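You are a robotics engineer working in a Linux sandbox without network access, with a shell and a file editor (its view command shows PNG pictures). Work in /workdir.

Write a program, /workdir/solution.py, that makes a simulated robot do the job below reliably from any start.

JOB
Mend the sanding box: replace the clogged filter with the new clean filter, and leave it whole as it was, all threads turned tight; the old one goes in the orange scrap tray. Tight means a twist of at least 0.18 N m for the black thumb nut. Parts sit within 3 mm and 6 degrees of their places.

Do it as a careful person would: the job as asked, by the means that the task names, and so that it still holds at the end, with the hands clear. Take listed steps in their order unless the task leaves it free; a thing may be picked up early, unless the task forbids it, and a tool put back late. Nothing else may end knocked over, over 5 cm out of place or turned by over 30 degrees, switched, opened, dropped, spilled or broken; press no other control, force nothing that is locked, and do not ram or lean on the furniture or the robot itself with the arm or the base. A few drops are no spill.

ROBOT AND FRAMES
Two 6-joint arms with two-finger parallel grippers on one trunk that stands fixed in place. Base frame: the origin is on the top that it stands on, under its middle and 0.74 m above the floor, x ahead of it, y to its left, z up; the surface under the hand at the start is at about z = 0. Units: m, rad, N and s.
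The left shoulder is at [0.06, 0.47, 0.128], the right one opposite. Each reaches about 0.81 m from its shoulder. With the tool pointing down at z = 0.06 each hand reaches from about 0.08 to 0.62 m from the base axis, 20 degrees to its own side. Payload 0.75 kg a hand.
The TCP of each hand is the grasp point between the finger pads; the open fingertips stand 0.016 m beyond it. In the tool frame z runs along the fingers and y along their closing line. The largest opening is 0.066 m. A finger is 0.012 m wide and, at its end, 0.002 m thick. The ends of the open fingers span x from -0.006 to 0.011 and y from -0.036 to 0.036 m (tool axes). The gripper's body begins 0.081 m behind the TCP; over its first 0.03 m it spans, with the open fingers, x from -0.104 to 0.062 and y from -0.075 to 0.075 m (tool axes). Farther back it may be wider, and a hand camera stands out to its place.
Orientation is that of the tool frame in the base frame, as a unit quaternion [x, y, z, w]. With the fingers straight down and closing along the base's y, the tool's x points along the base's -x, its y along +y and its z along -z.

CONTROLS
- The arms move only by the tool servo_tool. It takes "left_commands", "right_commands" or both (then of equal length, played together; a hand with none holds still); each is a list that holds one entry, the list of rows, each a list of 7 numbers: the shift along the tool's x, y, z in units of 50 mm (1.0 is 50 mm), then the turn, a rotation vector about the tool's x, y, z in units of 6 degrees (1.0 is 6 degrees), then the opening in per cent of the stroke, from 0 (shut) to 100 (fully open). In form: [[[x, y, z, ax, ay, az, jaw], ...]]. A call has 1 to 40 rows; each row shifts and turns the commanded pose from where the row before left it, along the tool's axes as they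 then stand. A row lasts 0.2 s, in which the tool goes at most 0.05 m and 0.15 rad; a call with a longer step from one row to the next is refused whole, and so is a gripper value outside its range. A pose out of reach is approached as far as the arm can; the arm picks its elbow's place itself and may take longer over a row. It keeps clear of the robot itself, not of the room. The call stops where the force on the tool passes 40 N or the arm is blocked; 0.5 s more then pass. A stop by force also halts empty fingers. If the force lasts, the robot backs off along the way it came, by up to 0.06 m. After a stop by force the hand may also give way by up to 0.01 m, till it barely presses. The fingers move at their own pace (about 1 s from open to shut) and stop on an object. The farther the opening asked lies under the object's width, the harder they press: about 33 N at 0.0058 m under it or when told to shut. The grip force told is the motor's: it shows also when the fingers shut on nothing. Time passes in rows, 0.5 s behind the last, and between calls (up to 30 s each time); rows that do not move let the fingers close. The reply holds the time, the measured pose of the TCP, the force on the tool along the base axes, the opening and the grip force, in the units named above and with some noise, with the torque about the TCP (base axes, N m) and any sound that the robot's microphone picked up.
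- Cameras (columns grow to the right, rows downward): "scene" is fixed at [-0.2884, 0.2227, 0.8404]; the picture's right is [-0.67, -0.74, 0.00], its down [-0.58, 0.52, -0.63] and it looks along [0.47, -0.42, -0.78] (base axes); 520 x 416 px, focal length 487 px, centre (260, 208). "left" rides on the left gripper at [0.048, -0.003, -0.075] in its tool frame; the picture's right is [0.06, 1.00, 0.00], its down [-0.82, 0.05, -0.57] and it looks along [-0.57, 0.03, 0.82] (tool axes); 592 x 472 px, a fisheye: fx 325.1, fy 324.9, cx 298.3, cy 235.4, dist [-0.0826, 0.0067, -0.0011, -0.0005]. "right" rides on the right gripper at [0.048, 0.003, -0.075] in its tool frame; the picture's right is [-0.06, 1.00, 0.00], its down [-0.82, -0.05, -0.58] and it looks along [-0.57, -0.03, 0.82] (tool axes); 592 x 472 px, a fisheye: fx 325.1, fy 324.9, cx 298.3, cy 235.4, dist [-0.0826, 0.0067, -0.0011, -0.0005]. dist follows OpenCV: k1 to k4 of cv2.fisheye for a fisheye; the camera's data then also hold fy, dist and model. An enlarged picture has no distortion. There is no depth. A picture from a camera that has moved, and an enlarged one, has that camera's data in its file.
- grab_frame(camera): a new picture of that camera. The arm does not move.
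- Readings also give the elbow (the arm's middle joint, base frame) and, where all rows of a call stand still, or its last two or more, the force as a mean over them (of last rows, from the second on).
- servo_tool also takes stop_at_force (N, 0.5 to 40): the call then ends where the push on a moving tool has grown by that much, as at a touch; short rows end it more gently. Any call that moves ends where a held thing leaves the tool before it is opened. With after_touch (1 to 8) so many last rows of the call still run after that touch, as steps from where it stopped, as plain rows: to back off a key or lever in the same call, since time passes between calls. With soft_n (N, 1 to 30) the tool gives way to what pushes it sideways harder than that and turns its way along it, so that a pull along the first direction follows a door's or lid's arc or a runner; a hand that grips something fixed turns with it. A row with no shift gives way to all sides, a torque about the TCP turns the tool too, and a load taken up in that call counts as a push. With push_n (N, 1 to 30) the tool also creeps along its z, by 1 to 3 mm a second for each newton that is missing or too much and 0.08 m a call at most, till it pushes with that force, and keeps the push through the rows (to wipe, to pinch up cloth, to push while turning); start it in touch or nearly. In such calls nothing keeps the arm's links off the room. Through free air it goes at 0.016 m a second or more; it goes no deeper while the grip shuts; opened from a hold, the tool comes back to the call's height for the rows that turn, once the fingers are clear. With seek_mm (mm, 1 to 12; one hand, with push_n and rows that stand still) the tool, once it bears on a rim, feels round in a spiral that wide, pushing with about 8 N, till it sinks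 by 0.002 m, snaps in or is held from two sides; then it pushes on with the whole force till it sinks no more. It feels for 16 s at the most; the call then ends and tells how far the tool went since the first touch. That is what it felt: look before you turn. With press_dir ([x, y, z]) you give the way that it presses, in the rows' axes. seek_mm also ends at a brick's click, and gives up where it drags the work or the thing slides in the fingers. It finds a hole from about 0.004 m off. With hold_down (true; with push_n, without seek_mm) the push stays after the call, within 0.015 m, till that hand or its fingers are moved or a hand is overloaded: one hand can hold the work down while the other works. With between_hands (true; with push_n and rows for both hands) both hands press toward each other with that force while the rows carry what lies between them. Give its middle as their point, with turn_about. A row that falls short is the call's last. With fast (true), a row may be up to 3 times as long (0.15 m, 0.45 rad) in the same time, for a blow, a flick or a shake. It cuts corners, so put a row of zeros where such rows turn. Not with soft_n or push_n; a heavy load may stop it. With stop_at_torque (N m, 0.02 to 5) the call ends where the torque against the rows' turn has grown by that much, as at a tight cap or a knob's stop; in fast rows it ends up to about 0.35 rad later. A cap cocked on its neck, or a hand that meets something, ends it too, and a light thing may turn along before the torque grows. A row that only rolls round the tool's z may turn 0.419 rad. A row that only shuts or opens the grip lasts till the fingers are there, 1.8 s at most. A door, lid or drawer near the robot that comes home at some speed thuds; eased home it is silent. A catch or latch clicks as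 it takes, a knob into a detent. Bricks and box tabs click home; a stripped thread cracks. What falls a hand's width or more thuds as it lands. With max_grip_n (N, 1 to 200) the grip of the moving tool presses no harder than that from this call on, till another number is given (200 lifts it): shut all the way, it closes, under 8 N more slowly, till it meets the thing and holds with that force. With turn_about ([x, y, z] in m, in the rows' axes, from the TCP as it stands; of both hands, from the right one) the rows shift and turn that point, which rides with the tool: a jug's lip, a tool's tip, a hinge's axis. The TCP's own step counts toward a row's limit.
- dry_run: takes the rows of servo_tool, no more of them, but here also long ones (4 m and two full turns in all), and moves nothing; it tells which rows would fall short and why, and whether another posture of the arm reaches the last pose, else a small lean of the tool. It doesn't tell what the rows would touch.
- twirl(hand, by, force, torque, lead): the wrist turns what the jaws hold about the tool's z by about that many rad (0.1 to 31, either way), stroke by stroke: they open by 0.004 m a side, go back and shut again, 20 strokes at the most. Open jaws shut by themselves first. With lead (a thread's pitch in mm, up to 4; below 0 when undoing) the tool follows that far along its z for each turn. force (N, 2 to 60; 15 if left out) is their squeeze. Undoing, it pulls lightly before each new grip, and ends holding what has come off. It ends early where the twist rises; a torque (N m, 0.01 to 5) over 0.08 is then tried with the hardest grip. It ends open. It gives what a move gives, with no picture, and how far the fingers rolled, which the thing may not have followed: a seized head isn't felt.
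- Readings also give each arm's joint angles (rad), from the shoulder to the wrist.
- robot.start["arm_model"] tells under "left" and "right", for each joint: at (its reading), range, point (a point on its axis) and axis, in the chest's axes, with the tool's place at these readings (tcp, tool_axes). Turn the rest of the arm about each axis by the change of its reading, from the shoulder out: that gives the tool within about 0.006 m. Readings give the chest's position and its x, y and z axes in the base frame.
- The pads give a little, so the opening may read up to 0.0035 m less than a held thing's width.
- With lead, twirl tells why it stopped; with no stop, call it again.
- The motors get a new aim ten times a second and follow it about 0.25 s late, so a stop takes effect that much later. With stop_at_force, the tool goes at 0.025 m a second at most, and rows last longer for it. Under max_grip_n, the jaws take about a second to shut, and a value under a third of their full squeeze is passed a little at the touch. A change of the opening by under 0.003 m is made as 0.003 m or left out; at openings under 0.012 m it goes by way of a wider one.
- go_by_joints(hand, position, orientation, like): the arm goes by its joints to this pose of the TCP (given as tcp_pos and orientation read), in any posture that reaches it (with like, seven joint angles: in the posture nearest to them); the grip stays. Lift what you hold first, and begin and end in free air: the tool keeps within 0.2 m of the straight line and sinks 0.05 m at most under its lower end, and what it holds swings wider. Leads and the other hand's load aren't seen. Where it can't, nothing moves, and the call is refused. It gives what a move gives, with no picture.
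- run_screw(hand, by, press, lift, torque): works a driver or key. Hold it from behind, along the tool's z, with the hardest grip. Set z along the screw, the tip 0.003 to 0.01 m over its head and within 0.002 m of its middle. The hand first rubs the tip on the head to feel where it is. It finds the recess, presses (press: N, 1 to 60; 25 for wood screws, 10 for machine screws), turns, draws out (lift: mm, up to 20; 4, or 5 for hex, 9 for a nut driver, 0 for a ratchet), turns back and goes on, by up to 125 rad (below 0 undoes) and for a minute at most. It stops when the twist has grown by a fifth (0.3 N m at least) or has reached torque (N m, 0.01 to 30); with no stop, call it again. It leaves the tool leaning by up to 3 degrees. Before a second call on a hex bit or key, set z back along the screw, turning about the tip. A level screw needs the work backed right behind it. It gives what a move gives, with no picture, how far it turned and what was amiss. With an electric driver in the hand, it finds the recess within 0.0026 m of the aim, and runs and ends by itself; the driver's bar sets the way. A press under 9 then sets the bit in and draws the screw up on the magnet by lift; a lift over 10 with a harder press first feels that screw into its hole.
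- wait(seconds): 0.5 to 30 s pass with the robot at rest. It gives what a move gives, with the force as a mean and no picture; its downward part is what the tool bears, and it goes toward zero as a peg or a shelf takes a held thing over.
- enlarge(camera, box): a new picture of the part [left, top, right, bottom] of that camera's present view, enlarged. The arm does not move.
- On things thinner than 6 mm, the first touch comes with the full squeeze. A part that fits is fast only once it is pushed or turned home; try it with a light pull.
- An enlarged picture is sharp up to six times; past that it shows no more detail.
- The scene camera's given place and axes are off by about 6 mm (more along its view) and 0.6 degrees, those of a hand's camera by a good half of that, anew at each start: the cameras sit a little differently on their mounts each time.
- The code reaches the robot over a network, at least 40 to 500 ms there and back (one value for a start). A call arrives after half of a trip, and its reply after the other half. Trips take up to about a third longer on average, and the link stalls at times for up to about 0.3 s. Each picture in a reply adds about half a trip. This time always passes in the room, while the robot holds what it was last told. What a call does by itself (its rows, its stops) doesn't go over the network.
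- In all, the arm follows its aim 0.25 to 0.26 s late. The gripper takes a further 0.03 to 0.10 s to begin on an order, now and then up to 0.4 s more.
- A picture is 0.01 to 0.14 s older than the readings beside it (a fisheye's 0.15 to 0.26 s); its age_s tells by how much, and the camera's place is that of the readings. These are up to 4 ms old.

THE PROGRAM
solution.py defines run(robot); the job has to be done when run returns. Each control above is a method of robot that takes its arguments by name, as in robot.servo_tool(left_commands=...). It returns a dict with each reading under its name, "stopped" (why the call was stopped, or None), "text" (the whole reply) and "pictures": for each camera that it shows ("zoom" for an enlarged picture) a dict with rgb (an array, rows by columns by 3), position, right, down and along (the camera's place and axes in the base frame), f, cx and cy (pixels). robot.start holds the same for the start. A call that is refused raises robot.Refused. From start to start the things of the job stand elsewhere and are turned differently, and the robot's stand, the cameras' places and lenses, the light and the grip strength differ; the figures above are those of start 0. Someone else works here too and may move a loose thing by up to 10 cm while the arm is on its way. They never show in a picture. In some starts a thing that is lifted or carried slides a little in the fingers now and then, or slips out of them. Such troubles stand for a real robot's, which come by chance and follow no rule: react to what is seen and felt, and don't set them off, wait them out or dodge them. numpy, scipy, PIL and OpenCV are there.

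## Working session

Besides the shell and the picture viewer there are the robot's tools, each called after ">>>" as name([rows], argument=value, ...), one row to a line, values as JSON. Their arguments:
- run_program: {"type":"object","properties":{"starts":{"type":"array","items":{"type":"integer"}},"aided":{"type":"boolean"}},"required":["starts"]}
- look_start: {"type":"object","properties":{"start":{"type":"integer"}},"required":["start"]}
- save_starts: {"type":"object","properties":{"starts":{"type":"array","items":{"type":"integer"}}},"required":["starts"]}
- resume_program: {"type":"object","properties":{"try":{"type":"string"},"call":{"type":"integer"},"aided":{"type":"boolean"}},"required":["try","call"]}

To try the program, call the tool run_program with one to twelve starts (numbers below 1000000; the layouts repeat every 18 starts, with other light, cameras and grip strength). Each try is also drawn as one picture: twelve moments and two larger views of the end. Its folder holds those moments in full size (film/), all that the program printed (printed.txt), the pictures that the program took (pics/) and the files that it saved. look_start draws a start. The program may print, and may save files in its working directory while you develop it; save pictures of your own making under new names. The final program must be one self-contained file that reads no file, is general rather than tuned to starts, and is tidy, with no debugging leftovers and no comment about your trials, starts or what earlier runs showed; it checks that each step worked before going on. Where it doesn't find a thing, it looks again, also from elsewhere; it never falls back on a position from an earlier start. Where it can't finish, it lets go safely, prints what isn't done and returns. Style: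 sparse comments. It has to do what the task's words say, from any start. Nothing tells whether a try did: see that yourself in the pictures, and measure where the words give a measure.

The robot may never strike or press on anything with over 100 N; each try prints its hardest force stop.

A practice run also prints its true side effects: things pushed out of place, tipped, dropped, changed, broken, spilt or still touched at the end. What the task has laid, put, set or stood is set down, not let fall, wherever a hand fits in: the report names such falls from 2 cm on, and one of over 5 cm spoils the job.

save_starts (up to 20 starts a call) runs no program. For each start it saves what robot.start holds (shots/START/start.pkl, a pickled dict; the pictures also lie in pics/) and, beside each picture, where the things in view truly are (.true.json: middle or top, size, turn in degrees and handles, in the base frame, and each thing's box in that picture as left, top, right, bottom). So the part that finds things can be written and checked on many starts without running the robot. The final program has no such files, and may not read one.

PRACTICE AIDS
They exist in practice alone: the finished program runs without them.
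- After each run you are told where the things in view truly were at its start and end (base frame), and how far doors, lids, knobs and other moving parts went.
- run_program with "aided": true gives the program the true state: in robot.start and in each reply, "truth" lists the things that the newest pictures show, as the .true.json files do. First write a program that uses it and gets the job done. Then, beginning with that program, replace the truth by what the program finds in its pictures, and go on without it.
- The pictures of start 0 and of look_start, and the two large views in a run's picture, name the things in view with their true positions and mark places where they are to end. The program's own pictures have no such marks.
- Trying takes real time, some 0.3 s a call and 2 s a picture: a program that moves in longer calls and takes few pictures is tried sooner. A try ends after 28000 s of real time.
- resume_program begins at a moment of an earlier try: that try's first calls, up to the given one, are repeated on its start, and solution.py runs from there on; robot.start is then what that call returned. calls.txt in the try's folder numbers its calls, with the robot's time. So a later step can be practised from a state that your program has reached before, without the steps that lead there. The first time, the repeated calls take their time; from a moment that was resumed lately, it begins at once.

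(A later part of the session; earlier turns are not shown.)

View /tmp/m0.png

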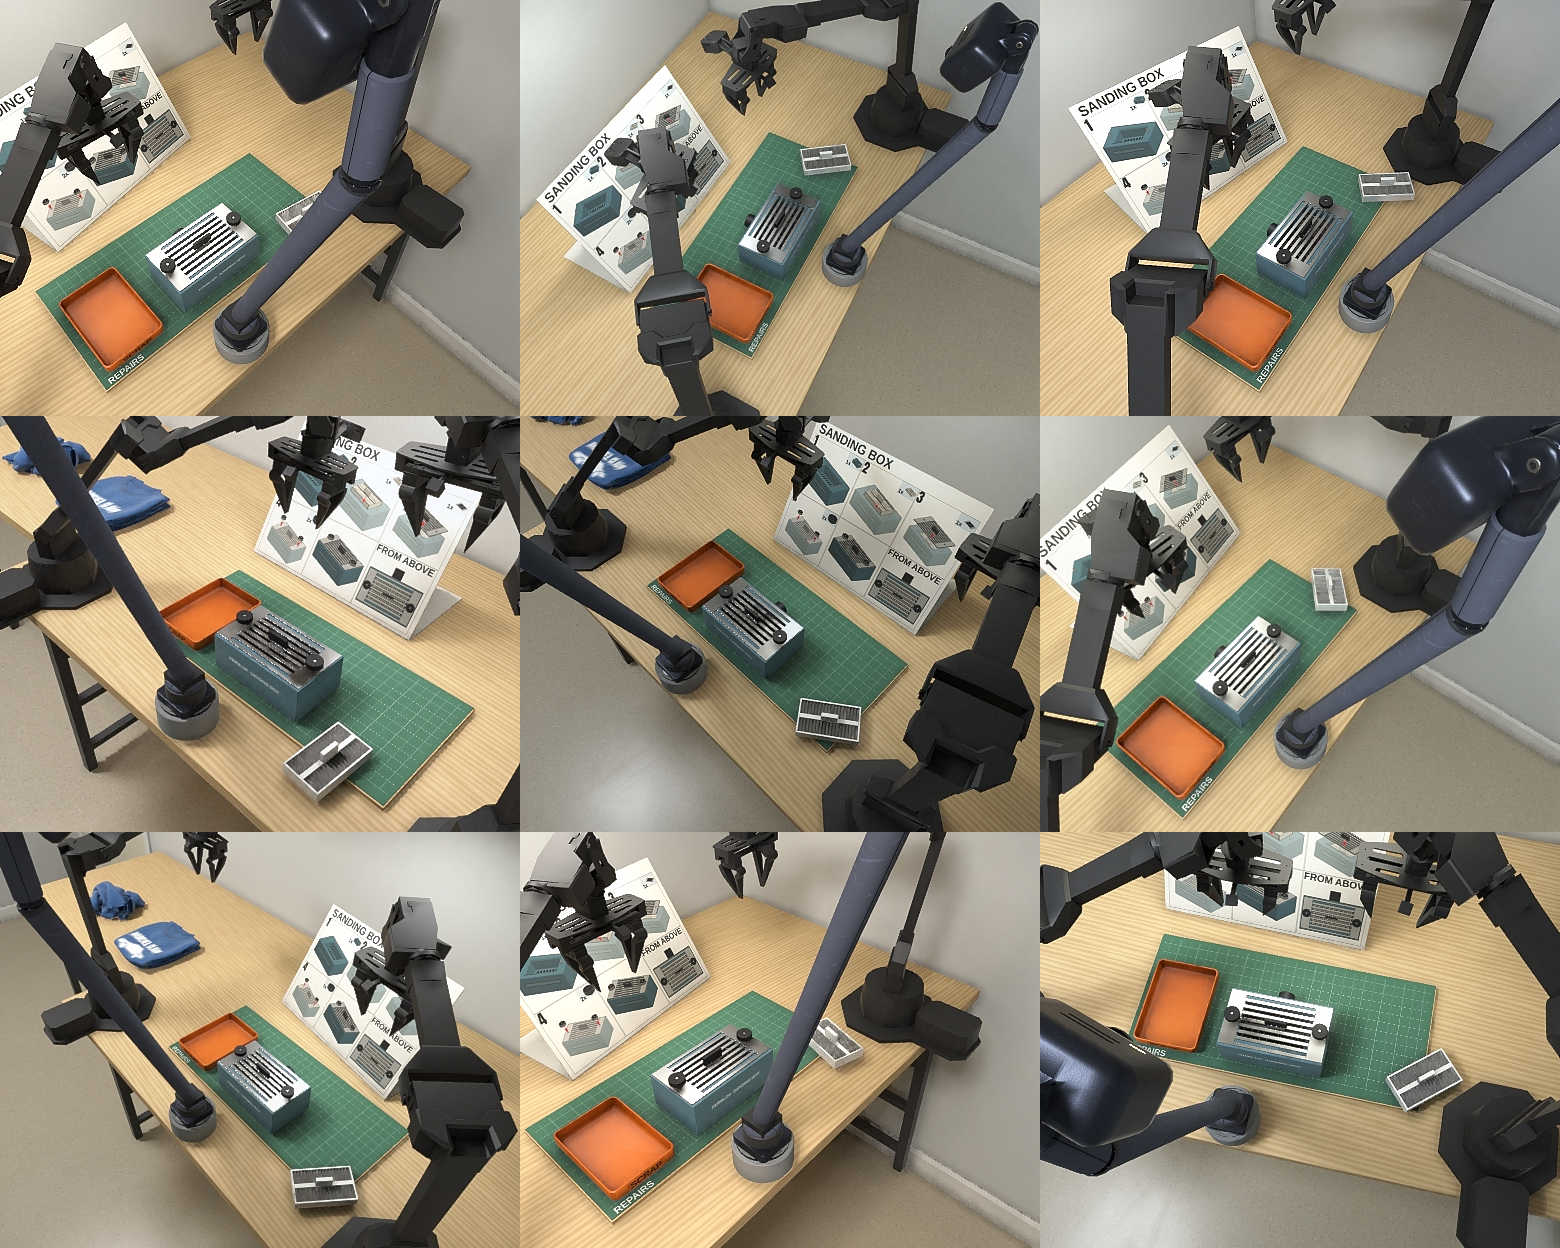

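View /tmp/m1.png

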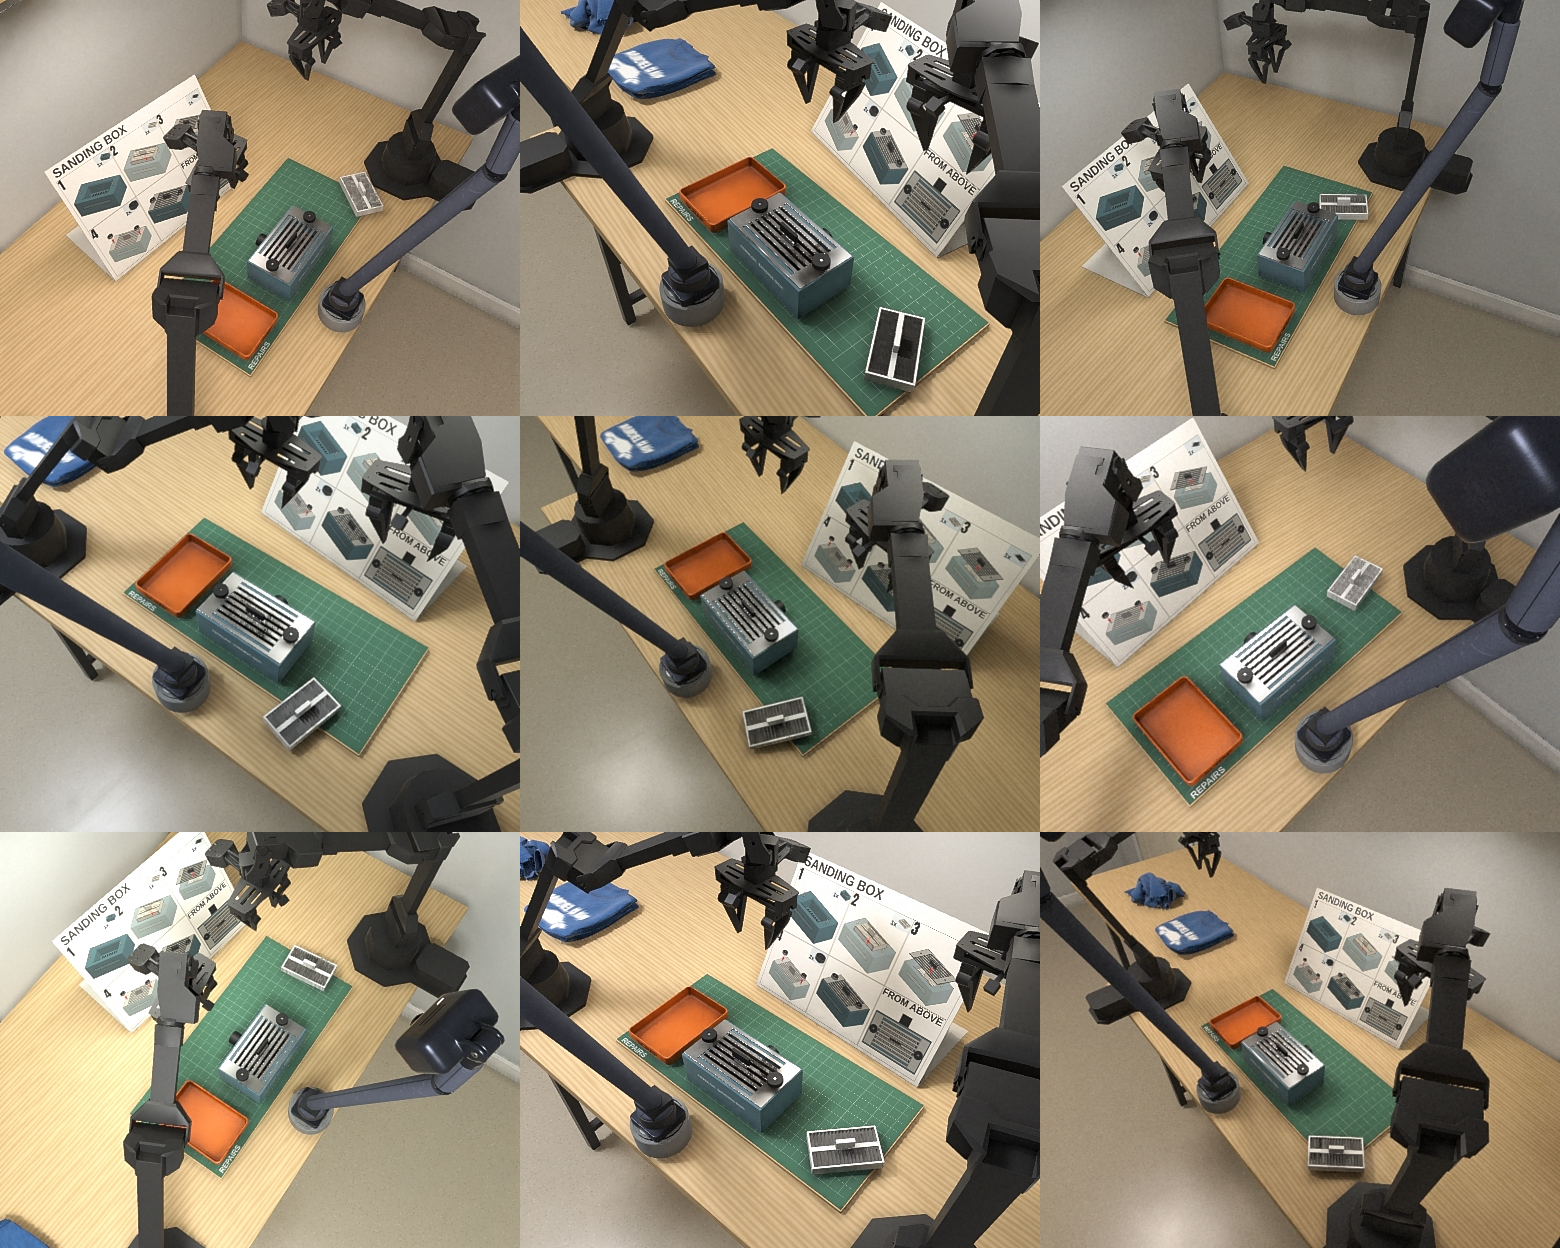

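```bash
cd /workdir; cat > solution.py <<'E'
import numpy as np
def run(robot):
    t={x['name']:x for x in robot.start['truth']} if isinstance(robot.start['truth'],list) else robot.start['truth']
    print(robot.start['truth'])
    print([m for m in dir(robot) if not m.startswith('_')])
    for n in ['sanding box leaflet','sanding box','clean filter','black thumb nut']:
        b=t[n]['box']
        r=robot.enlarge(camera='scene',box=[max(0,b[0]-5),max(0,b[1]-5),min(519,b[2]+5),min(415,b[3]+5)])
        print(r['text'], {k:(v.shape if k=='rgb' else v) for k,v in r['pictures']['zoom'].items()})
    r=robot.enlarge(camera='left',box=[100,150,500,470])
    print(r['text'], {k:(v.shape if k=='rgb' else v) for k,v in r['pictures']['zoom'].items()})
    r=robot.servo_tool(left_commands=[[[0.3,0,0,0,0,0,100]]*4])
    print(r['text'], list(r['pictures']), list(r))
    r=robot.wait(seconds=0.5)
    print(r['text'], list(r['pictures']), list(r))
    r=robot.grab_frame(camera='left')
    print(r['text'], list(r['pictures']), list(r))
    r=robot.dry_run(left_commands=[[[0.3,0,0,0,0,0,100]]*4])
    print(r)
E
```

```text
(no output)
```

>>> run_program(starts=[4], aided=true)

```text
start 4: the program crashed; ended at 0 s after 0 calls; force stops 0; side effects: none; picture: runs/002_start4/film.png
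truly, at the start (base frame, m): clean filter middle [0.124, -0.289, 0.03], turned -55.0 degrees; slatted grille middle [0.16, -0.045, 0.095], turned -90.0 degrees; black thumb nut middle [0.16, 0.033, 0.094], turned -90.0 degrees; black thumb nut middle [0.16, -0.123, 0.094], turned -90.0 degrees; clogged filter middle [0.16, -0.045, 0.062], turned -90.0 degrees; scrap tray top [0.185, 0.155, 0.014], turned -90.0 degrees; sanding box leaflet middle [0.498, -0.077, 0.133], turned -88.0 degrees; sanding box middle [0.175, -0.045, 0.056], turned -90.0 degrees; repair board middle [0.21, -0.045, 0.005], turned -90.0 degrees; orange scrap tray middle [0.185, 0.155, 0.023], turned -90.0 degrees
truly, at the end (base frame, m): clean filter middle [0.124, -0.289, 0.03], turned -55.0 degrees; slatted grille middle [0.16, -0.045, 0.095], turned -90.0 degrees; black thumb nut middle [0.16, 0.033, 0.094], turned -90.0 degrees; black thumb nut middle [0.16, -0.123, 0.094], turned -90.0 degrees; clogged filter middle [0.16, -0.045, 0.062], turned -90.0 degrees; scrap tray top [0.185, 0.155, 0.014], turned -90.0 degrees; sanding box leaflet middle [0.498, -0.077, 0.133], turned -88.0 degrees; sanding box middle [0.175, -0.045, 0.056], turned -90.0 degrees; repair board middle [0.21, -0.045, 0.005], turned -90.0 degrees; orange scrap tray middle [0.185, 0.155, 0.023], turned -90.0 degrees
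[{'name': 'clean filter', 'centre': [0.124, -0.289, 0.03], 'size': [0.118, 0.07, 0.039], 'yaw': -55.0, 'tilt': 0, 'foot_top_z': [0.01, 0.049]}, {'name': 'slatted grille', 'centre': [0.16, -0.045, 0.095], 'size': [0.184, 0.104, 0.021], 'yaw': -90.0, 'tilt': 0, 'foot_top_z': [0.084, 0.105]}, {'name': 'black thumb nut', 'centre': [0.16, 0.033, 0.094], 'size': [0.028, 0.028, 0.015], 'yaw': -90.0, 'tilt': 0, 'foot_top_z': [0.087, 0.102]}, {'name': 'black thumb nut', 'centre': [0.16, -0.123, 0.094], 'size': [0.028, 0.028, 0.015], 'yaw': -90.0, 'tilt': 0, 'foot_top_z': [0.087, 0.102]}, {'name': 'clogged filter', 'centre': [0.16, -0.045, 0.062], 'size': [0.118, 0.07, 0.039], 'yaw': -90.0, 'tilt': 0, 'foot_top_z': [0.042, 0.081]}, {'name': 'scrap tray', 'top': [0.185, 0.155, 0.014], 'size': [0.114, 0.164], 'yaw': -90.0}, {'name': 'sanding box leaflet', 'centre': [0.498, -0.077, 0.133], 'size': [0.42, 0.193, 0.265], 'yaw': -88.0, 'tilt': 0, 'foot_top_z': [0.0, 0.265]}, {'name': 'sanding box', 'centre': [0.175, -0.045, 0.056], 'size': [0.188, 0.142, 0.091], 'yaw': -90.0, 'tilt': 0, 'foot_top_z': [0.01, 0.101]}, {'name': 'repair board', 'centre': [0.21, -0.045, 0.005], 'size': [0.56, 0.26, 0.01], 'yaw': -90.0, 'tilt': 0, 'foot_top_z': [0.0, 0.01]}, {'name': 'orange scrap tray', 'centre': [0.185, 0.155, 0.023], 'size': [0.12, 0.17, 0.025], 'yaw': -90.0, 'tilt': 0, 'foot_top_z': [0.01, 0.035]}]
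['Refused', 'start']
Traceback (most recent call last):
  File "solution.py", line 7, in run
    b=t[n]['box']
      ~~~~^^^^^^^
KeyError: 'box'
```

```bash
cd /workdir; cat > solution.py <<'E'
import numpy as np
def run(robot):
    for b in [[250,0,480,200],[320,110,420,210],[165,150,300,270],[265,270,350,340],[185,160,250,215]]:
        r=robot.enlarge(camera='scene',box=b)
        print(r['text'], {k:(v.shape if k=='rgb' else v) for k,v in r['pictures']['zoom'].items()})
    r=robot.enlarge(camera='left',box=[100,150,500,470])
    print(r['text'], {k:(v.shape if k=='rgb' else v) for k,v in r['pictures']['zoom'].items()})
    r=robot.servo_tool(left_commands=[[[0.3,0,0,0,0,0,100]]*4])
    print(r['text'], list(r['pictures']), list(r))
    r=robot.wait(seconds=0.5)
    print(r['text'], list(r['pictures']), list(r))
    r=robot.grab_frame(camera='left')
    print(r['text'], list(r['pictures']), list(r))
    r=robot.dry_run(left_commands=[[[0.3,0,0,0,0,0,100]]*4])
    print(r)
E
```

```text
(no output)
```

>>> run_program(starts=[4], aided=true)

```text
start 4: the program ran to its end; ended at 5 s after 10 calls; force stops 0; side effects: none; picture: runs/003_start4/film.png
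truly, at the start (base frame, m): clean filter middle [0.124, -0.289, 0.03], turned -55.0 degrees; slatted grille middle [0.16, -0.045, 0.095], turned -90.0 degrees; black thumb nut middle [0.16, 0.033, 0.094], turned -90.0 degrees; black thumb nut middle [0.16, -0.123, 0.094], turned -90.0 degrees; clogged filter middle [0.16, -0.045, 0.062], turned -90.0 degrees; scrap tray top [0.185, 0.155, 0.014], turned -90.0 degrees; sanding box leaflet middle [0.498, -0.077, 0.133], turned -88.0 degrees; sanding box middle [0.175, -0.045, 0.056], turned -90.0 degrees; repair board middle [0.21, -0.045, 0.005], turned -90.0 degrees; orange scrap tray middle [0.185, 0.155, 0.023], turned -90.0 degrees
truly, at the end (base frame, m): clean filter middle [0.124, -0.289, 0.03], turned -55.0 degrees; slatted grille middle [0.16, -0.045, 0.095], turned -90.0 degrees; black thumb nut middle [0.16, 0.033, 0.094], turned -90.0 degrees; black thumb nut middle [0.16, -0.123, 0.094], turned -90.0 degrees; clogged filter middle [0.16, -0.045, 0.062], turned -90.0 degrees; scrap tray top [0.185, 0.155, 0.014], turned -90.0 degrees; sanding box middle [0.175, -0.045, 0.056], turned -90.0 degrees; repair board middle [0.21, -0.045, 0.005], turned -90.0 degrees; orange scrap tray middle [0.185, 0.155, 0.023], turned -90.0 degrees; sanding box leaflet middle [0.498, -0.077, 0.133], turned -88.0 degrees
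003, 1.861, 1.061]
left_elbow: [0.1549, 0.299, 0.364]
right_tcp_pos: [0.3709, -0.3851, 0.2517]
right_orientation: [0.0, 1.0, -0.002, -0.003]
right_wrist_force: [1.0, -0.1, 0.2]
right_mean force: [0.39, 0.11, 0.62]
right_moment: [-0.02, 0.08, 0.02]
right_opening: 0.066
right_finger_force: 0.0
right_joint angles: [0.267, -0.117, 0.0, 1.625, -0.002, 1.641, 0.265]
right_elbow: [0.0831, -0.4642, 0.4328]
chest position: [0.0001, 0.0001, 0.1281]
chest axes: [[1.0, 0.0, 0.0], [0.0, 1.0, 0.0], [0.0, 0.0, 1.0]] [] ['stopped', 'text', 'clock', 'left_tcp_pos', 'left_orientation', 'left_wrist_force', 'left_mean force', 'left_moment', 'left_opening', 'left_finger_force', 'left_joint angles', 'left_elbow', 'right_tcp_pos', 'right_orientation', 'right_wrist_force', 'right_mean force', 'right_moment', 'right_opening', 'right_finger_force', 'right_joint angles', 'right_elbow', 'chest position', 'chest axes', 'truth', 'pictures']
taken ['left'] ['stopped', 'text', 'taken', 'truth', 'pictures']
{'stopped': None, 'text': 'every row is in reach', 'every row is in reach': '', 'truth': [{'name': 'clean filter', 'centre': [0.124, -0.289, 0.03], 'size': [0.118, 0.07, 0.039], 'yaw': -55.0, 'tilt': 0, 'foot_top_z': [0.01, 0.049]}, {'name': 'slatted grille', 'centre': [0.16, -0.045, 0.095], 'size': [0.184, 0.104, 0.021], 'yaw': -90.0, 'tilt': 0, 'foot_top_z': [0.084, 0.105]}, {'name': 'black thumb nut', 'centre': [0.16, 0.033, 0.094], 'size': [0.028, 0.028, 0.015], 'yaw': -90.0, 'tilt': 0, 'foot_top_z': [0.087, 0.102]}, {'name': 'black thumb nut', 'centre': [0.16, -0.123, 0.094], 'size': [0.028, 0.028, 0.015], 'yaw': -90.0, 'tilt': 0, 'foot_top_z': [0.087, 0.102]}, {'name': 'clogged filter', 'centre': [0.16, -0.045, 0.062], 'size': [0.118, 0.07, 0.039], 'yaw': -90.0, 'tilt': 0, 'foot_top_z': [0.042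, 0.081]}, {'name': 'scrap tray', 'top': [0.185, 0.155, 0.014], 'size': [0.114, 0.164], 'yaw': -90.0}, {'name': 'sanding box', 'centre': [0.175, -0.045, 0.056], 'size': [0.188, 0.142, 0.091], 'yaw': -90.0, 'tilt': 0, 'foot_top_z': [0.01, 0.101]}, {'name': 'repair board', 'centre': [0.21, -0.045, 0.005], 'size': [0.56, 0.26, 0.01], 'yaw': -90.0, 'tilt': 0, 'foot_top_z': [0.0, 0.01]}, {'name': 'orange scrap tray', 'centre': [0.185, 0.155, 0.023], 'size': [0.12, 0.17, 0.025], 'yaw': -90.0, 'tilt': 0, 'foot_top_z': [0.01, 0.035]}, {'name': 'sanding box leaflet', 'centre': [0.498, -0.077, 0.133], 'size': [0.42, 0.193, 0.265], 'yaw': -88.0, 'tilt': 0, 'foot_top_z': [0.0, 0.265]}], 'pictures': {}}
```

```bash
cd /workdir; ls runs/003_start4 runs/003_start4/pics runs/003_start4/film; cut -c1-600 runs/003_start4/printed.txt | head -50; cat runs/003_start4/calls.txt | cut -c1-200
```

```text
runs/003_start4:
calls.txt
film
film.png
pics
printed.txt
solution.py

runs/003_start4/film:
00_0s.png
01_0s.png
02_0s.png
03_5s.png
04_5s.png
05_5s.png
06_5s.png
07_5s.png
08_5s.png
09_5s.png
10_5s.png
11_5s.png

runs/003_start4/pics:
000_left.json
000_left.png
000_right.json
000_right.png
000_scene.json
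000_scene.png
001_zoom.json
001_zoom.png
002_zoom.json
002_zoom.png
003_zoom.json
003_zoom.png
004_zoom.json
004_zoom.png
005_zoom.json
005_zoom.png
006_zoom.json
006_zoom.png
009_left.json
009_left.png
2.08 times; it has an f, cx and cy of its own {'position': array([-0.1791, -0.4537,  0.8705]), 'right': array([ 0.704 , -0.7102,  0.    ]), 'down': array([-0.5973, -0.5921, -0.541 ]), 'along': array([ 0.3842,  0.3809, -0.841 ]), 'f': 970.9, 'cx': 41.6, 'cy': 432.6, 'age_s': 0.024, 'rgb': (416, 520, 3)}
4.16 times; it has an f, cx and cy of its own {'position': array([-0.1791, -0.4537,  0.8705]), 'right': array([ 0.704 , -0.7102,  0.    ]), 'down': array([-0.5973, -0.5921, -0.541 ]), 'along': array([ 0.3842,  0.3809, -0.841 ]), 'f': 1941.7, 'cx': -197.6, 'cy': 407.7, 'age_s': 0.045, 'rgb': (416, 520, 3)}
3.47 times; it has an f, cx and cy of its own {'position': array([-0.1791, -0.4537,  0.8705]), 'right': array([ 0.704 , -0.7102,  0.    ]), 'down': array([-0.5973, -0.5921, -0.541 ]), 'along': array([ 0.3842,  0.3809, -0.841 ]), 'f': 1618.1, 'cx': 355.3, 'cy': 201.1, 'age_s': 0.023, 'rgb': (416, 520, 3)}
5.94 times; it has an f, cx and cy of its own {'position': array([-0.1791, -0.4537,  0.8705]), 'right': array([ 0.704 , -0.7102,  0.    ]), 'down': array([-0.5973, -0.5921, -0.541 ]), 'along': array([ 0.3842,  0.3809, -0.841 ]), 'f': 2773.9, 'cx': -22.3, 'cy': -368.5, 'age_s': 0.015, 'rgb': (416, 520, 3)}
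7.56 times; it has an f, cx and cy of its own {'position': array([-0.1791, -0.4537,  0.8705]), 'right': array([ 0.704 , -0.7102,  0.    ]), 'down': array([-0.5973, -0.5921, -0.541 ]), 'along': array([ 0.3842,  0.3809, -0.841 ]), 'f': 3530.4, 'cx': 581.5, 'cy': 363.1, 'age_s': 0.026, 'rgb': (416, 520, 3)}
0.84 times; it has an f, cx and cy of its own {'position': array([0.3048, 0.0502, 0.3221]), 'right': array([-0.0605,  0.9981,  0.0123]), 'down': array([0.8199, 0.0427, 0.5708]), 'along': array([ 0.5693,  0.0447, -0.8209]), 'f': 271.5, 'cx': 291.3, 'cy': 165.7, 'age_s': 0.21, 'rgb': (592, 592, 3)}
clock: 3.3
left_tcp_pos: [0.2932, 0.0519, 0.239]
left_orientation: [0.001, 1.0, 0.016, -0.007]
left_wrist_force: [4.5, -6.6, 2.7]
left_moment: [0.09, 0.07, 0.01]
left_opening: 0.066
left_finger_force: 0.1
left_joint angles: [1.063, 0.497, 0.0, 0.82, -0.003, 1.861, 1.061]
left_elbow: [0.155, 0.2989, 0.363]
right_tcp_pos: [0.3708, -0.3852, 0.2517]
right_orientation: [0.0, 1.0, -0.002, -0.003]
right_wrist_force: [0.8, -0.7, 0.2]
right_moment: [-0.02, 0.12, -0.01]
right_opening: 0.066
right_finger_force: 0.2
right_joint angles: [0.267, -0.117, 0.0, 1.625, -0.002, 1.641, 0.265]
right_elbow: [0.0831, -0.4642, 0.4328]
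left joints allow a turn about the tool's z of: [4.014, -1.92]
chest position: [0.0001, 0.0001, 0.1281]
chest axes: [[1.0, 0.0, 0.0], [0.0, 1.0, 0.0], [0.0, 0.0, 1.0]] [] ['stopped', 'text', 'clock', 'left_tcp_pos', 'left_orientation', 'left_wrist_force', 'left_moment', 'left_opening', 'left_finger_force', 'left_joint angles', 'left_elbow', 'right_tcp_pos', 'right_orientation', 'right_wrist_force', 'right_moment', 'right_opening', 'right_finger_force', 'right_joint angles', 'right_elbow', "left joints allow a turn about the tool's z of", 'chest position', 'chest axes', 'truth', 'pictures']
clock: 4.5
left_tcp_pos: [0.2926, 0.052, 0.2388]
left_orientation: [0.001, 1.0, 0.017, -0.007]
left_wrist_force: [3.7, -6.1, 2.5]
left_mean force: [3.83, -6.65, 2.81]
left_moment: [0.09, 0.06, 0.01]
left_opening: 0.066
left_finger_force: 0.0
left_joint angles: [1.065, 0.496, 0.0, 0.822, -0.003, 1.861, 1.061]
left_elbow: [0.1549, 0.299, 0.364]
right_tcp_pos: [0.3709, -0.3851, 0.2517]
right_orientation: [0.0, 1.0, -0.002, -0.003]
right_wrist_force: [1.0, -0.1, 0.2]
right_mean force: [0.39, 0.11, 0.62]
right_moment: [-0.02, 0.08, 0.02]
right_opening: 0.066
right_finger_force: 0.0
right_joint angles: [0.267, -0.117, 0.0, 1.625, -0.002, 1.641, 0.265]
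right_elbow: [0.0831, -0.4642, 0.4328]
chest position: [0.0001, 0.0001, 0.1281]
chest axes: [[1.0, 0.0, 0.0], [0.0, 1.0, 0.0], [0.0, 0.0, 1.0]] [] ['stopped', 'text', 'clock', 'left_tcp_pos', 'left_orientation', 'left_wrist_force', 'left_mean force', 'left_moment', 'left_opening', 'left_finger_force', 'left_joint angles', 'left_elbow', 'right_tcp_pos', 'right_orientation', 'right_wrist_force', 'right_mean force', 'right_moment', 'right_opening', 'right_finger_force', 'right_joint angles', 'right_elbow', 'chest position', 'chest axes', 'truth', 'pictures']
taken ['left'] ['stopped', 'text', 'taken', 'truth', 'pictures']
{'stopped': None, 'text': 'every row is in reach', 'every row is in reach': '', 'truth': [{'name': 'clean filter', 'centre': [0.124, -0.289, 0.03], 'size': [0.118, 0.07, 0.039], 'yaw': -55.0, 'tilt': 0, 'foot_top_z': [0.01, 0.049]}, {'name': 'slatted grille', 'centre': [0.16, -0.045, 0.095], 'size': [0.184, 0.104, 0.021], 'yaw': -90.0, 'tilt': 0, 'foot_top_z': [0.084, 0.105]}, {'name': 'black thumb nut', 'centre': [0.16, 0.033, 0.094], 'size': [0.028, 0.028, 0.015], 'yaw': -90.0, 'tilt': 0, 'foot_top_z': [0.087, 0.102]}, {'name': 'black thumb nut', 'centre': [0.16, -0.123, 0.094], 'size': [0.0
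1 0.1 s enlarge
2 0.4 s enlarge
3 0.8 s enlarge
4 1.0 s enlarge
5 1.4 s enlarge
6 1.7 s enlarge
7 3.3 s servo_tool
8 4.5 s wait
9 4.7 s grab_frame
10 5.0 s dry_run
```

```bash
cd /workdir; cat > mont.py <<'E'
import sys,cv2,numpy as np
def mont(files,out,cols=3,h=None,label=True):
    ims=[cv2.imread(f) if isinstance(f,str) else f for f in files]
    if h: ims=[cv2.resize(i,(int(i.shape[1]*h/i.shape[0]),h),interpolation=cv2.INTER_AREA if h<i.shape[0] else cv2.INTER_CUBIC) for i in ims]
    H=max(i.shape[0] for i in ims);W=max(i.shape[1] for i in ims)
    rows=(len(ims)+cols-1)//cols
    M=np.zeros((rows*H,cols*W,3),np.uint8)
    for k,i in enumerate(ims):
        r,c=divmod(k,cols);M[r*H:r*H+i.shape[0],c*W:c*W+i.shape[1]]=i
        if label and isinstance(files[k],str): cv2.putText(M,files[k].split('/')[-1][:-4],(c*W+4,r*H+16),0,0.5,(0,255,255),1)
    cv2.imwrite(out,M)
if __name__=='__main__':
    mont(sys.argv[3:],'/tmp/m.png',int(sys.argv[1]),int(sys.argv[2]) or None)
E
python3 mont.py 3 0 runs/003_start4/pics/00[1-6]_zoom.png
```

```text
(no output)
```

View /tmp/m.png

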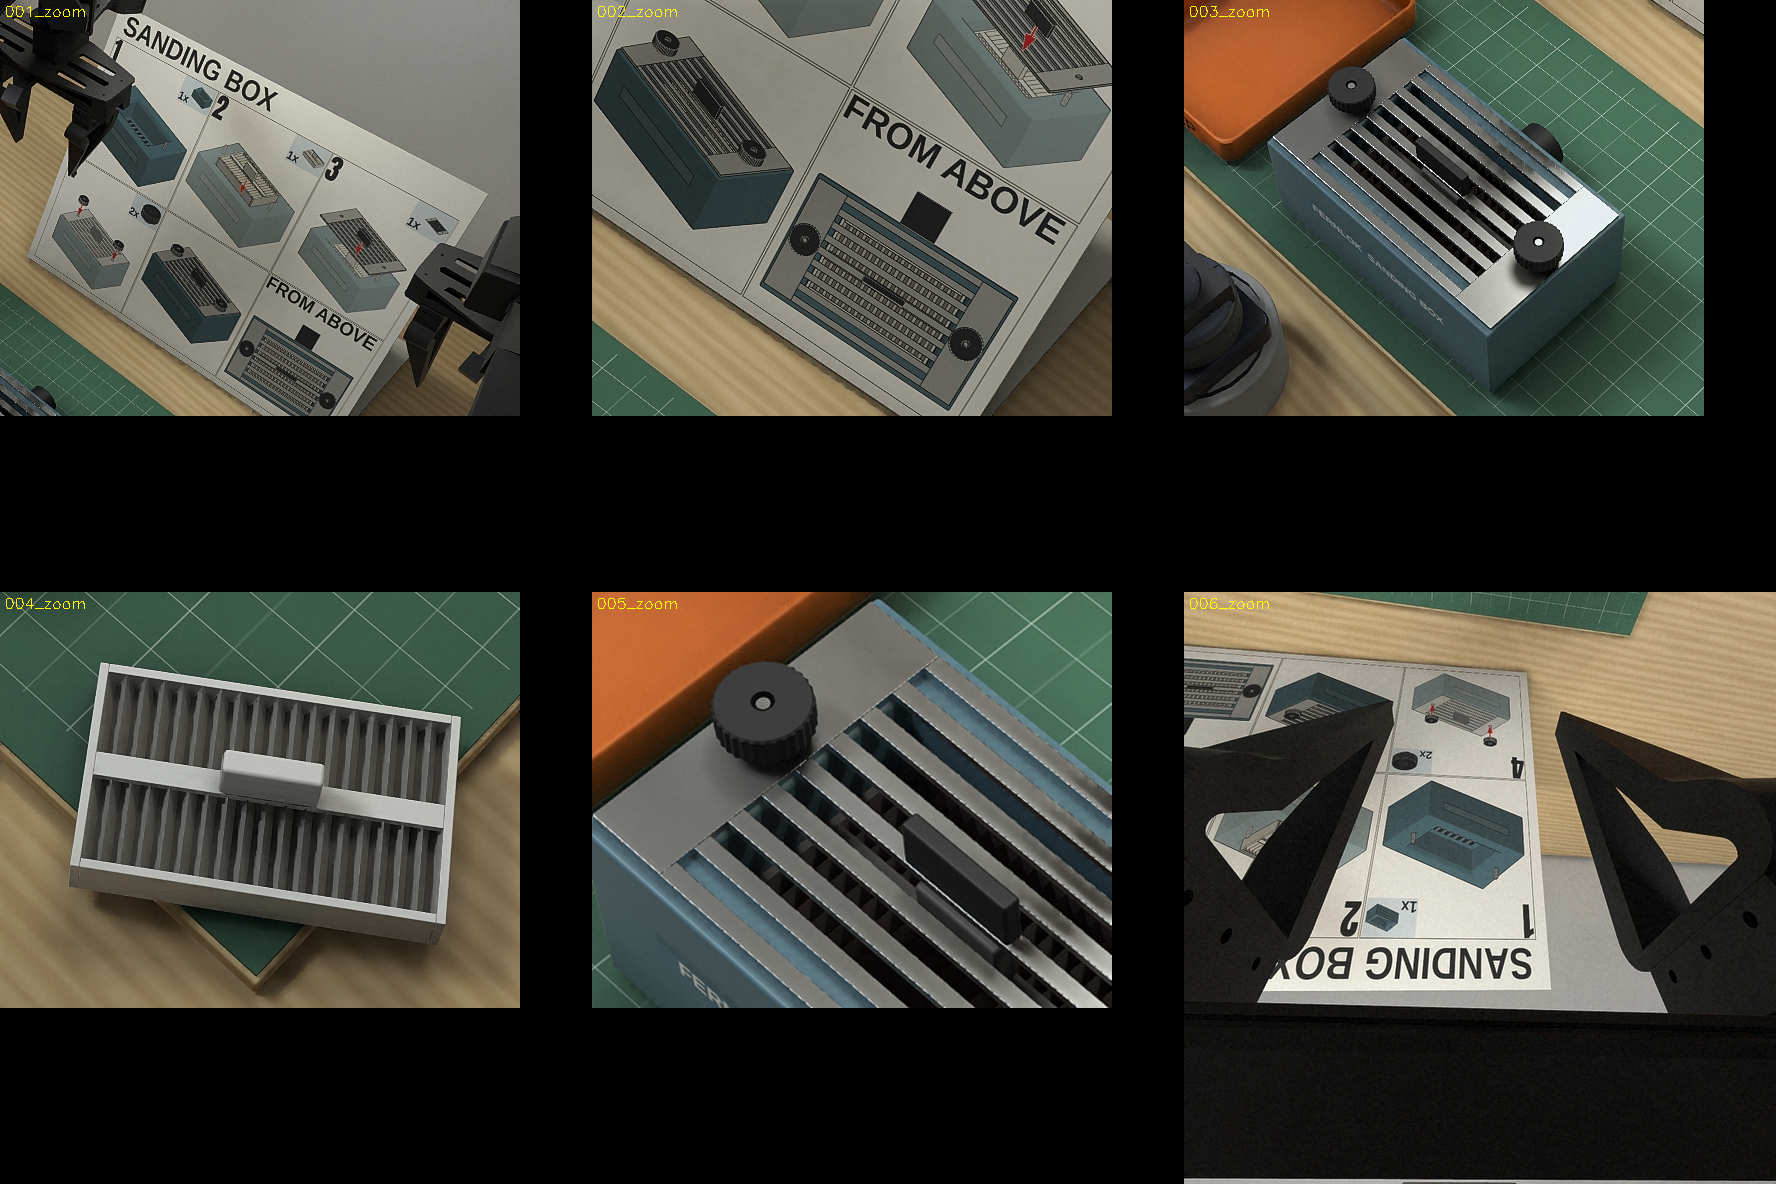

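```bash
cd /workdir; mkdir -p dev; cat > dev/lib0.py <<'E'
import numpy as np, pickle, cv2
from scipy.spatial.transform import Rotation as Rot
np.set_printoptions(precision=4,suppress=True,linewidth=200)
def T_(R,p):
    T=np.eye(4);T[:3,:3]=R;T[:3,3]=p;return T
def down(yaw,p):
    return T_(Rot.from_euler('z',yaw,degrees=True).as_matrix()@np.diag([-1.,1,-1]),p)
LOG=[]
class Arm:
    def __init__(s,robot,name):
        s.r=robot;s.n=name;s.upd(robot.start);s.cmd=s.T.copy();s.jaw=100
    def upd(s,r):
        s.last=r;s.T=T_(Rot.from_quat(r[s.n+'_orientation']).as_matrix(),r[s.n+'_tcp_pos'])
    def rows(s,A,B,step=0.02,ang=0.12):
        rv=Rot.from_matrix(A[:3,:3].T@B[:3,:3]).as_rotvec();d=B[:3,3]-A[:3,3]
        n=int(max(1,np.ceil(np.linalg.norm(d)/step),np.ceil(np.linalg.norm(rv)/ang)))
        out=[]
        for i in range(n):
            R=A[:3,:3]@Rot.from_rotvec(rv*i/n).as_matrix()
            out.append([*(R.T@d/n/0.05),*(rv/n/np.radians(6)),s.jaw])
        return [[float(v) for v in r] for r in out]
    def go(s,B,step=0.02,tail=0,**k):
        rows=s.rows(s.cmd,B,step)+[[0,0,0,0,0,0,s.jaw]]*tail
        for i in range(0,len(rows),40):
            r=s.r.servo_tool(**{s.n+'_commands':[rows[i:i+40]]},**k)
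        s.cmd=B.copy();s.upd(r);s.show('go');return r
    def show(s,t):
        r=s.last
        print(t,s.n,'t',r['clock'],'cmd',s.cmd[:3,3],'err mm',((s.T[:3,3]-s.cmd[:3,3])*1e3).round(1),'deg',np.degrees(Rot.from_matrix(s.T[:3,:3]@s.cmd[:3,:3].T).as_rotvec()).round(2),'F',r[s.n+'_wrist_force'],'M',r[s.n+'_moment'],'op',r[s.n+'_opening'],r[s.n+'_finger_force'],r['stopped'] or '')
        LOG.append(dict(k='mv',n=s.n,cmd=s.cmd.copy(),T=s.T.copy(),q=r[s.n+'_joint angles'],F=r[s.n+'_wrist_force']))
    def wait(s,t=0.5):
        s.upd(s.r.wait(seconds=t));s.show('wait')
    def pic(s,tag='',box=None):
        r=s.r.grab_frame(camera=s.n) if box is None else s.r.enlarge(camera=s.n,box=box)
        p=list(r['pictures'].values())[0]
        LOG.append(dict(k='pic',n=s.n,tag=tag,p=p,T=s.T.copy(),q=s.last[s.n+'_joint angles'],op=s.last[s.n+'_opening'],truth=r.get('truth')))
        return p
    def settle(s,B,n=6,tol=0.0005):
        for i in range(n):
            e=B[:3,3]-s.T[:3,3];er=Rot.from_matrix(B[:3,:3]@s.T[:3,:3].T).as_rotvec()
            if np.linalg.norm(e)<tol and np.linalg.norm(er)<0.006:break
            s.go(T_(Rot.from_rotvec(er*0.8).as_matrix()@s.cmd[:3,:3],s.cmd[:3,3]+e*0.8),tail=1)
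def save():
    pickle.dump(LOG,open('log.pkl','wb'))
E
cat > dev/e1.py <<'E'
def run(robot):
    L=Arm(robot,'left');R=Arm(robot,'right')
    L.go(L.cmd);L.go(L.cmd)
    B=down(0,[0.2,0.0,0.25]);L.go(B);L.wait();L.go(B);L.go(B);L.wait(3);L.pic('a')
    L.settle(B);L.wait();L.pic('a2')
    B=down(-90,[0.16,-0.045,0.22]);L.go(B);L.settle(B);L.wait();L.pic('b')
    B=down(-90,[0.16,-0.045,0.15]);L.go(B);L.settle(B);L.wait();L.pic('c')
    for i in range(12):
        C=L.cmd.copy();C[0,3]+=0.001;L.go(C)
    for i in range(12):
        C=L.cmd.copy();C[0,3]-=0.001;L.go(C)
    for i in range(14):
        C=L.cmd.copy();C[2,3]+=0.002;L.go(C)
    for i in range(14):
        C=L.cmd.copy();C[2,3]-=0.002;L.go(C)
    B=down(-90,[0.16,0.033,0.14]);L.go(B);L.settle(B);L.wait();L.pic('d')
    B=down(-45,[0.16,0.033,0.14]);L.go(B);L.settle(B);L.wait();L.pic('e')
    B=down(0,[0.16,0.033,0.14]);L.go(B);L.settle(B);L.wait();L.pic('f')
    L.jaw=45;L.go(L.cmd,tail=3);L.pic('g')
    L.jaw=0;L.go(L.cmd,tail=3);L.pic('h')
    print(L.last['text'])
    save()
E
cat dev/lib0.py dev/e1.py > solution.py
```

```text
(no output)
```

>>> run_program(starts=[4])

```text
start 4: the program ran to its end; ended at 125 s after 117 calls; force stops 0; side effects: none; picture: runs/004_start4/film.png
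truly, at the start (base frame, m): clean filter middle [0.124, -0.289, 0.03], turned -55.0 degrees; slatted grille middle [0.16, -0.045, 0.095], turned -90.0 degrees; black thumb nut middle [0.16, 0.033, 0.094], turned -90.0 degrees; black thumb nut middle [0.16, -0.123, 0.094], turned -90.0 degrees; clogged filter middle [0.16, -0.045, 0.062], turned -90.0 degrees; scrap tray top [0.185, 0.155, 0.014], turned -90.0 degrees; sanding box leaflet middle [0.498, -0.077, 0.133], turned -88.0 degrees; sanding box middle [0.175, -0.045, 0.056], turned -90.0 degrees; repair board middle [0.21, -0.045, 0.005], turned -90.0 degrees; orange scrap tray middle [0.185, 0.155, 0.023], turned -90.0 degrees
truly, at the end (base frame, m): clean filter middle [0.124, -0.289, 0.03], turned -55.0 degrees; slatted grille middle [0.16, -0.045, 0.095], turned -90.0 degrees; black thumb nut middle [0.16, 0.033, 0.094], turned -90.0 degrees; black thumb nut middle [0.16, -0.123, 0.094], turned -90.0 degrees; clogged filter middle [0.16, -0.045, 0.062], turned -90.0 degrees; scrap tray top [0.185, 0.155, 0.014], turned -90.0 degrees; sanding box middle [0.175, -0.045, 0.056], turned -90.0 degrees; repair board middle [0.21, -0.045, 0.005], turned -90.0 degrees; orange scrap tray middle [0.185, 0.155, 0.023], turned -90.0 degrees; sanding box leaflet middle [0.498, -0.077, 0.133], turned -88.0 degrees
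0.03, 0.01, 0.0] op 0.066 0.2 
wait left t 109.6 cmd [0.1605 0.0302 0.1358] err mm [-0.5  2.3  5. ] deg [-0.15 -0.29 -0.28] F [-1.2, 3.4, -0.9] M [0.03, 0.01, -0.01] op 0.066 0.1 
go left t 112.0 cmd [0.16  0.033 0.14 ] err mm [ 1.5  0.8 -2.5] deg [ 0.34 -0.46 -0.11] F [1.4, -3.7, 0.8] M [0.13, 0.05, 0.0] op 0.066 0.1 
go left t 113.1 cmd [0.1588 0.0324 0.142 ] err mm [ 2.5  1.5 -4.5] deg [ 0.62 -0.82 -0.09] F [0.8, 0.0, -0.2] M [-0.06, -0.03, 0.0] op 0.066 0.1 
go left t 114.2 cmd [0.1578 0.0316 0.144 ] err mm [ 1.4  1.7 -6.4] deg [ 0.78 -0.62  0.02] F [0.4, 1.4, -1.7] M [-0.06, -0.05, -0.02] op 0.066 0.0 
go left t 115.3 cmd [0.1584 0.0314 0.1459] err mm [ 0.8  1.5 -6.1] deg [ 0.85 -0.53  0.11] F [-0.6, 1.5, -1.8] M [-0.1, -0.09, -0.02] op 0.066 0.1 
go left t 116.5 cmd [0.159  0.0315 0.1461] err mm [ 0.3  1.3 -5.9] deg [ 0.94 -0.44  0.21] F [-1.1, 1.1, -3.1] M [-0.12, -0.06, -0.03] op 0.066 0.1 
go left t 117.6 cmd [0.1596 0.0316 0.1459] err mm [-0.2  1.  -5.5] deg [ 0.91 -0.46 -0.04] F [1.9, -3.2, 0.2] M [0.12, 0.06, -0.01] op 0.066 0.0 
go left t 118.7 cmd [0.1601 0.032  0.1456] err mm [-0.6  0.6 -5. ] deg [ 0.91 -0.46 -0.23] F [1.2, -1.9, 0.1] M [0.11, 0.03, 0.07] op 0.066 0.1 
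wait left t 119.9 cmd [0.1601 0.032  0.1456] err mm [-0.5  0.6 -4.9] deg [ 0.91 -0.46 -0.23] F [0.2, -1.4, 0.7] M [0.09, 0.07, -0.02] op 0.066 0.0 
go left t 122.1 cmd [0.1601 0.032  0.1456] err mm [-0.3  0.6 -4.7] deg [ 0.8  -0.46 -0.22] F [0.8, -2.5, 0.4] M [0.11, 0.08, -0.02] op 0.03 0.0 
go left t 124.3 cmd [0.1601 0.032  0.1456] err mm [ 0.   0.8 -4.5] deg [ 0.8  -0.46 -0.22] F [-0.1, 0.8, -2.1] M [-0.1, -0.06, -0.02] op 0.0 26.2 
clock: 124.3
left_tcp_pos: [0.1601, 0.0328, 0.1411]
left_orientation: [0.002, 1.0, -0.001, 0.0]
left_wrist_force: [-0.1, 0.8, -2.1]
left_mean force: [-0.22, 0.58, -1.3]
left_moment: [-0.1, -0.06, -0.02]
left_opening: 0.0
left_finger_force: 26.2
left_joint angles: [1.346, 0.326, 0.0, 1.417, 0.0, 1.395, 1.342]
left_elbow: [0.094, 0.321, 0.3932]
right_tcp_pos: [0.3711, -0.3849, 0.2518]
right_orientation: [0.0, 1.0, -0.001, -0.002]
right_wrist_force: [0.4, 0.0, -0.3]
right_mean force: [0.07, -0.1, 0.11]
right_moment: [-0.03, 0.0, 0.02]
right_opening: 0.066
right_finger_force: 0.1
right_joint angles: [0.267, -0.117, 0.0, 1.627, 0.0, 1.637, 0.265]
right_elbow: [0.0829, -0.464, 0.4329]
left joints allow a turn about the tool's z of: [4.363, -1.571]
chest position: [0.0001, 0.0001, 0.1281]
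chest axes: [[1.0, 0.0, 0.0], [0.0, 1.0, 0.0], [0.0, 0.0, 1.0]]
```

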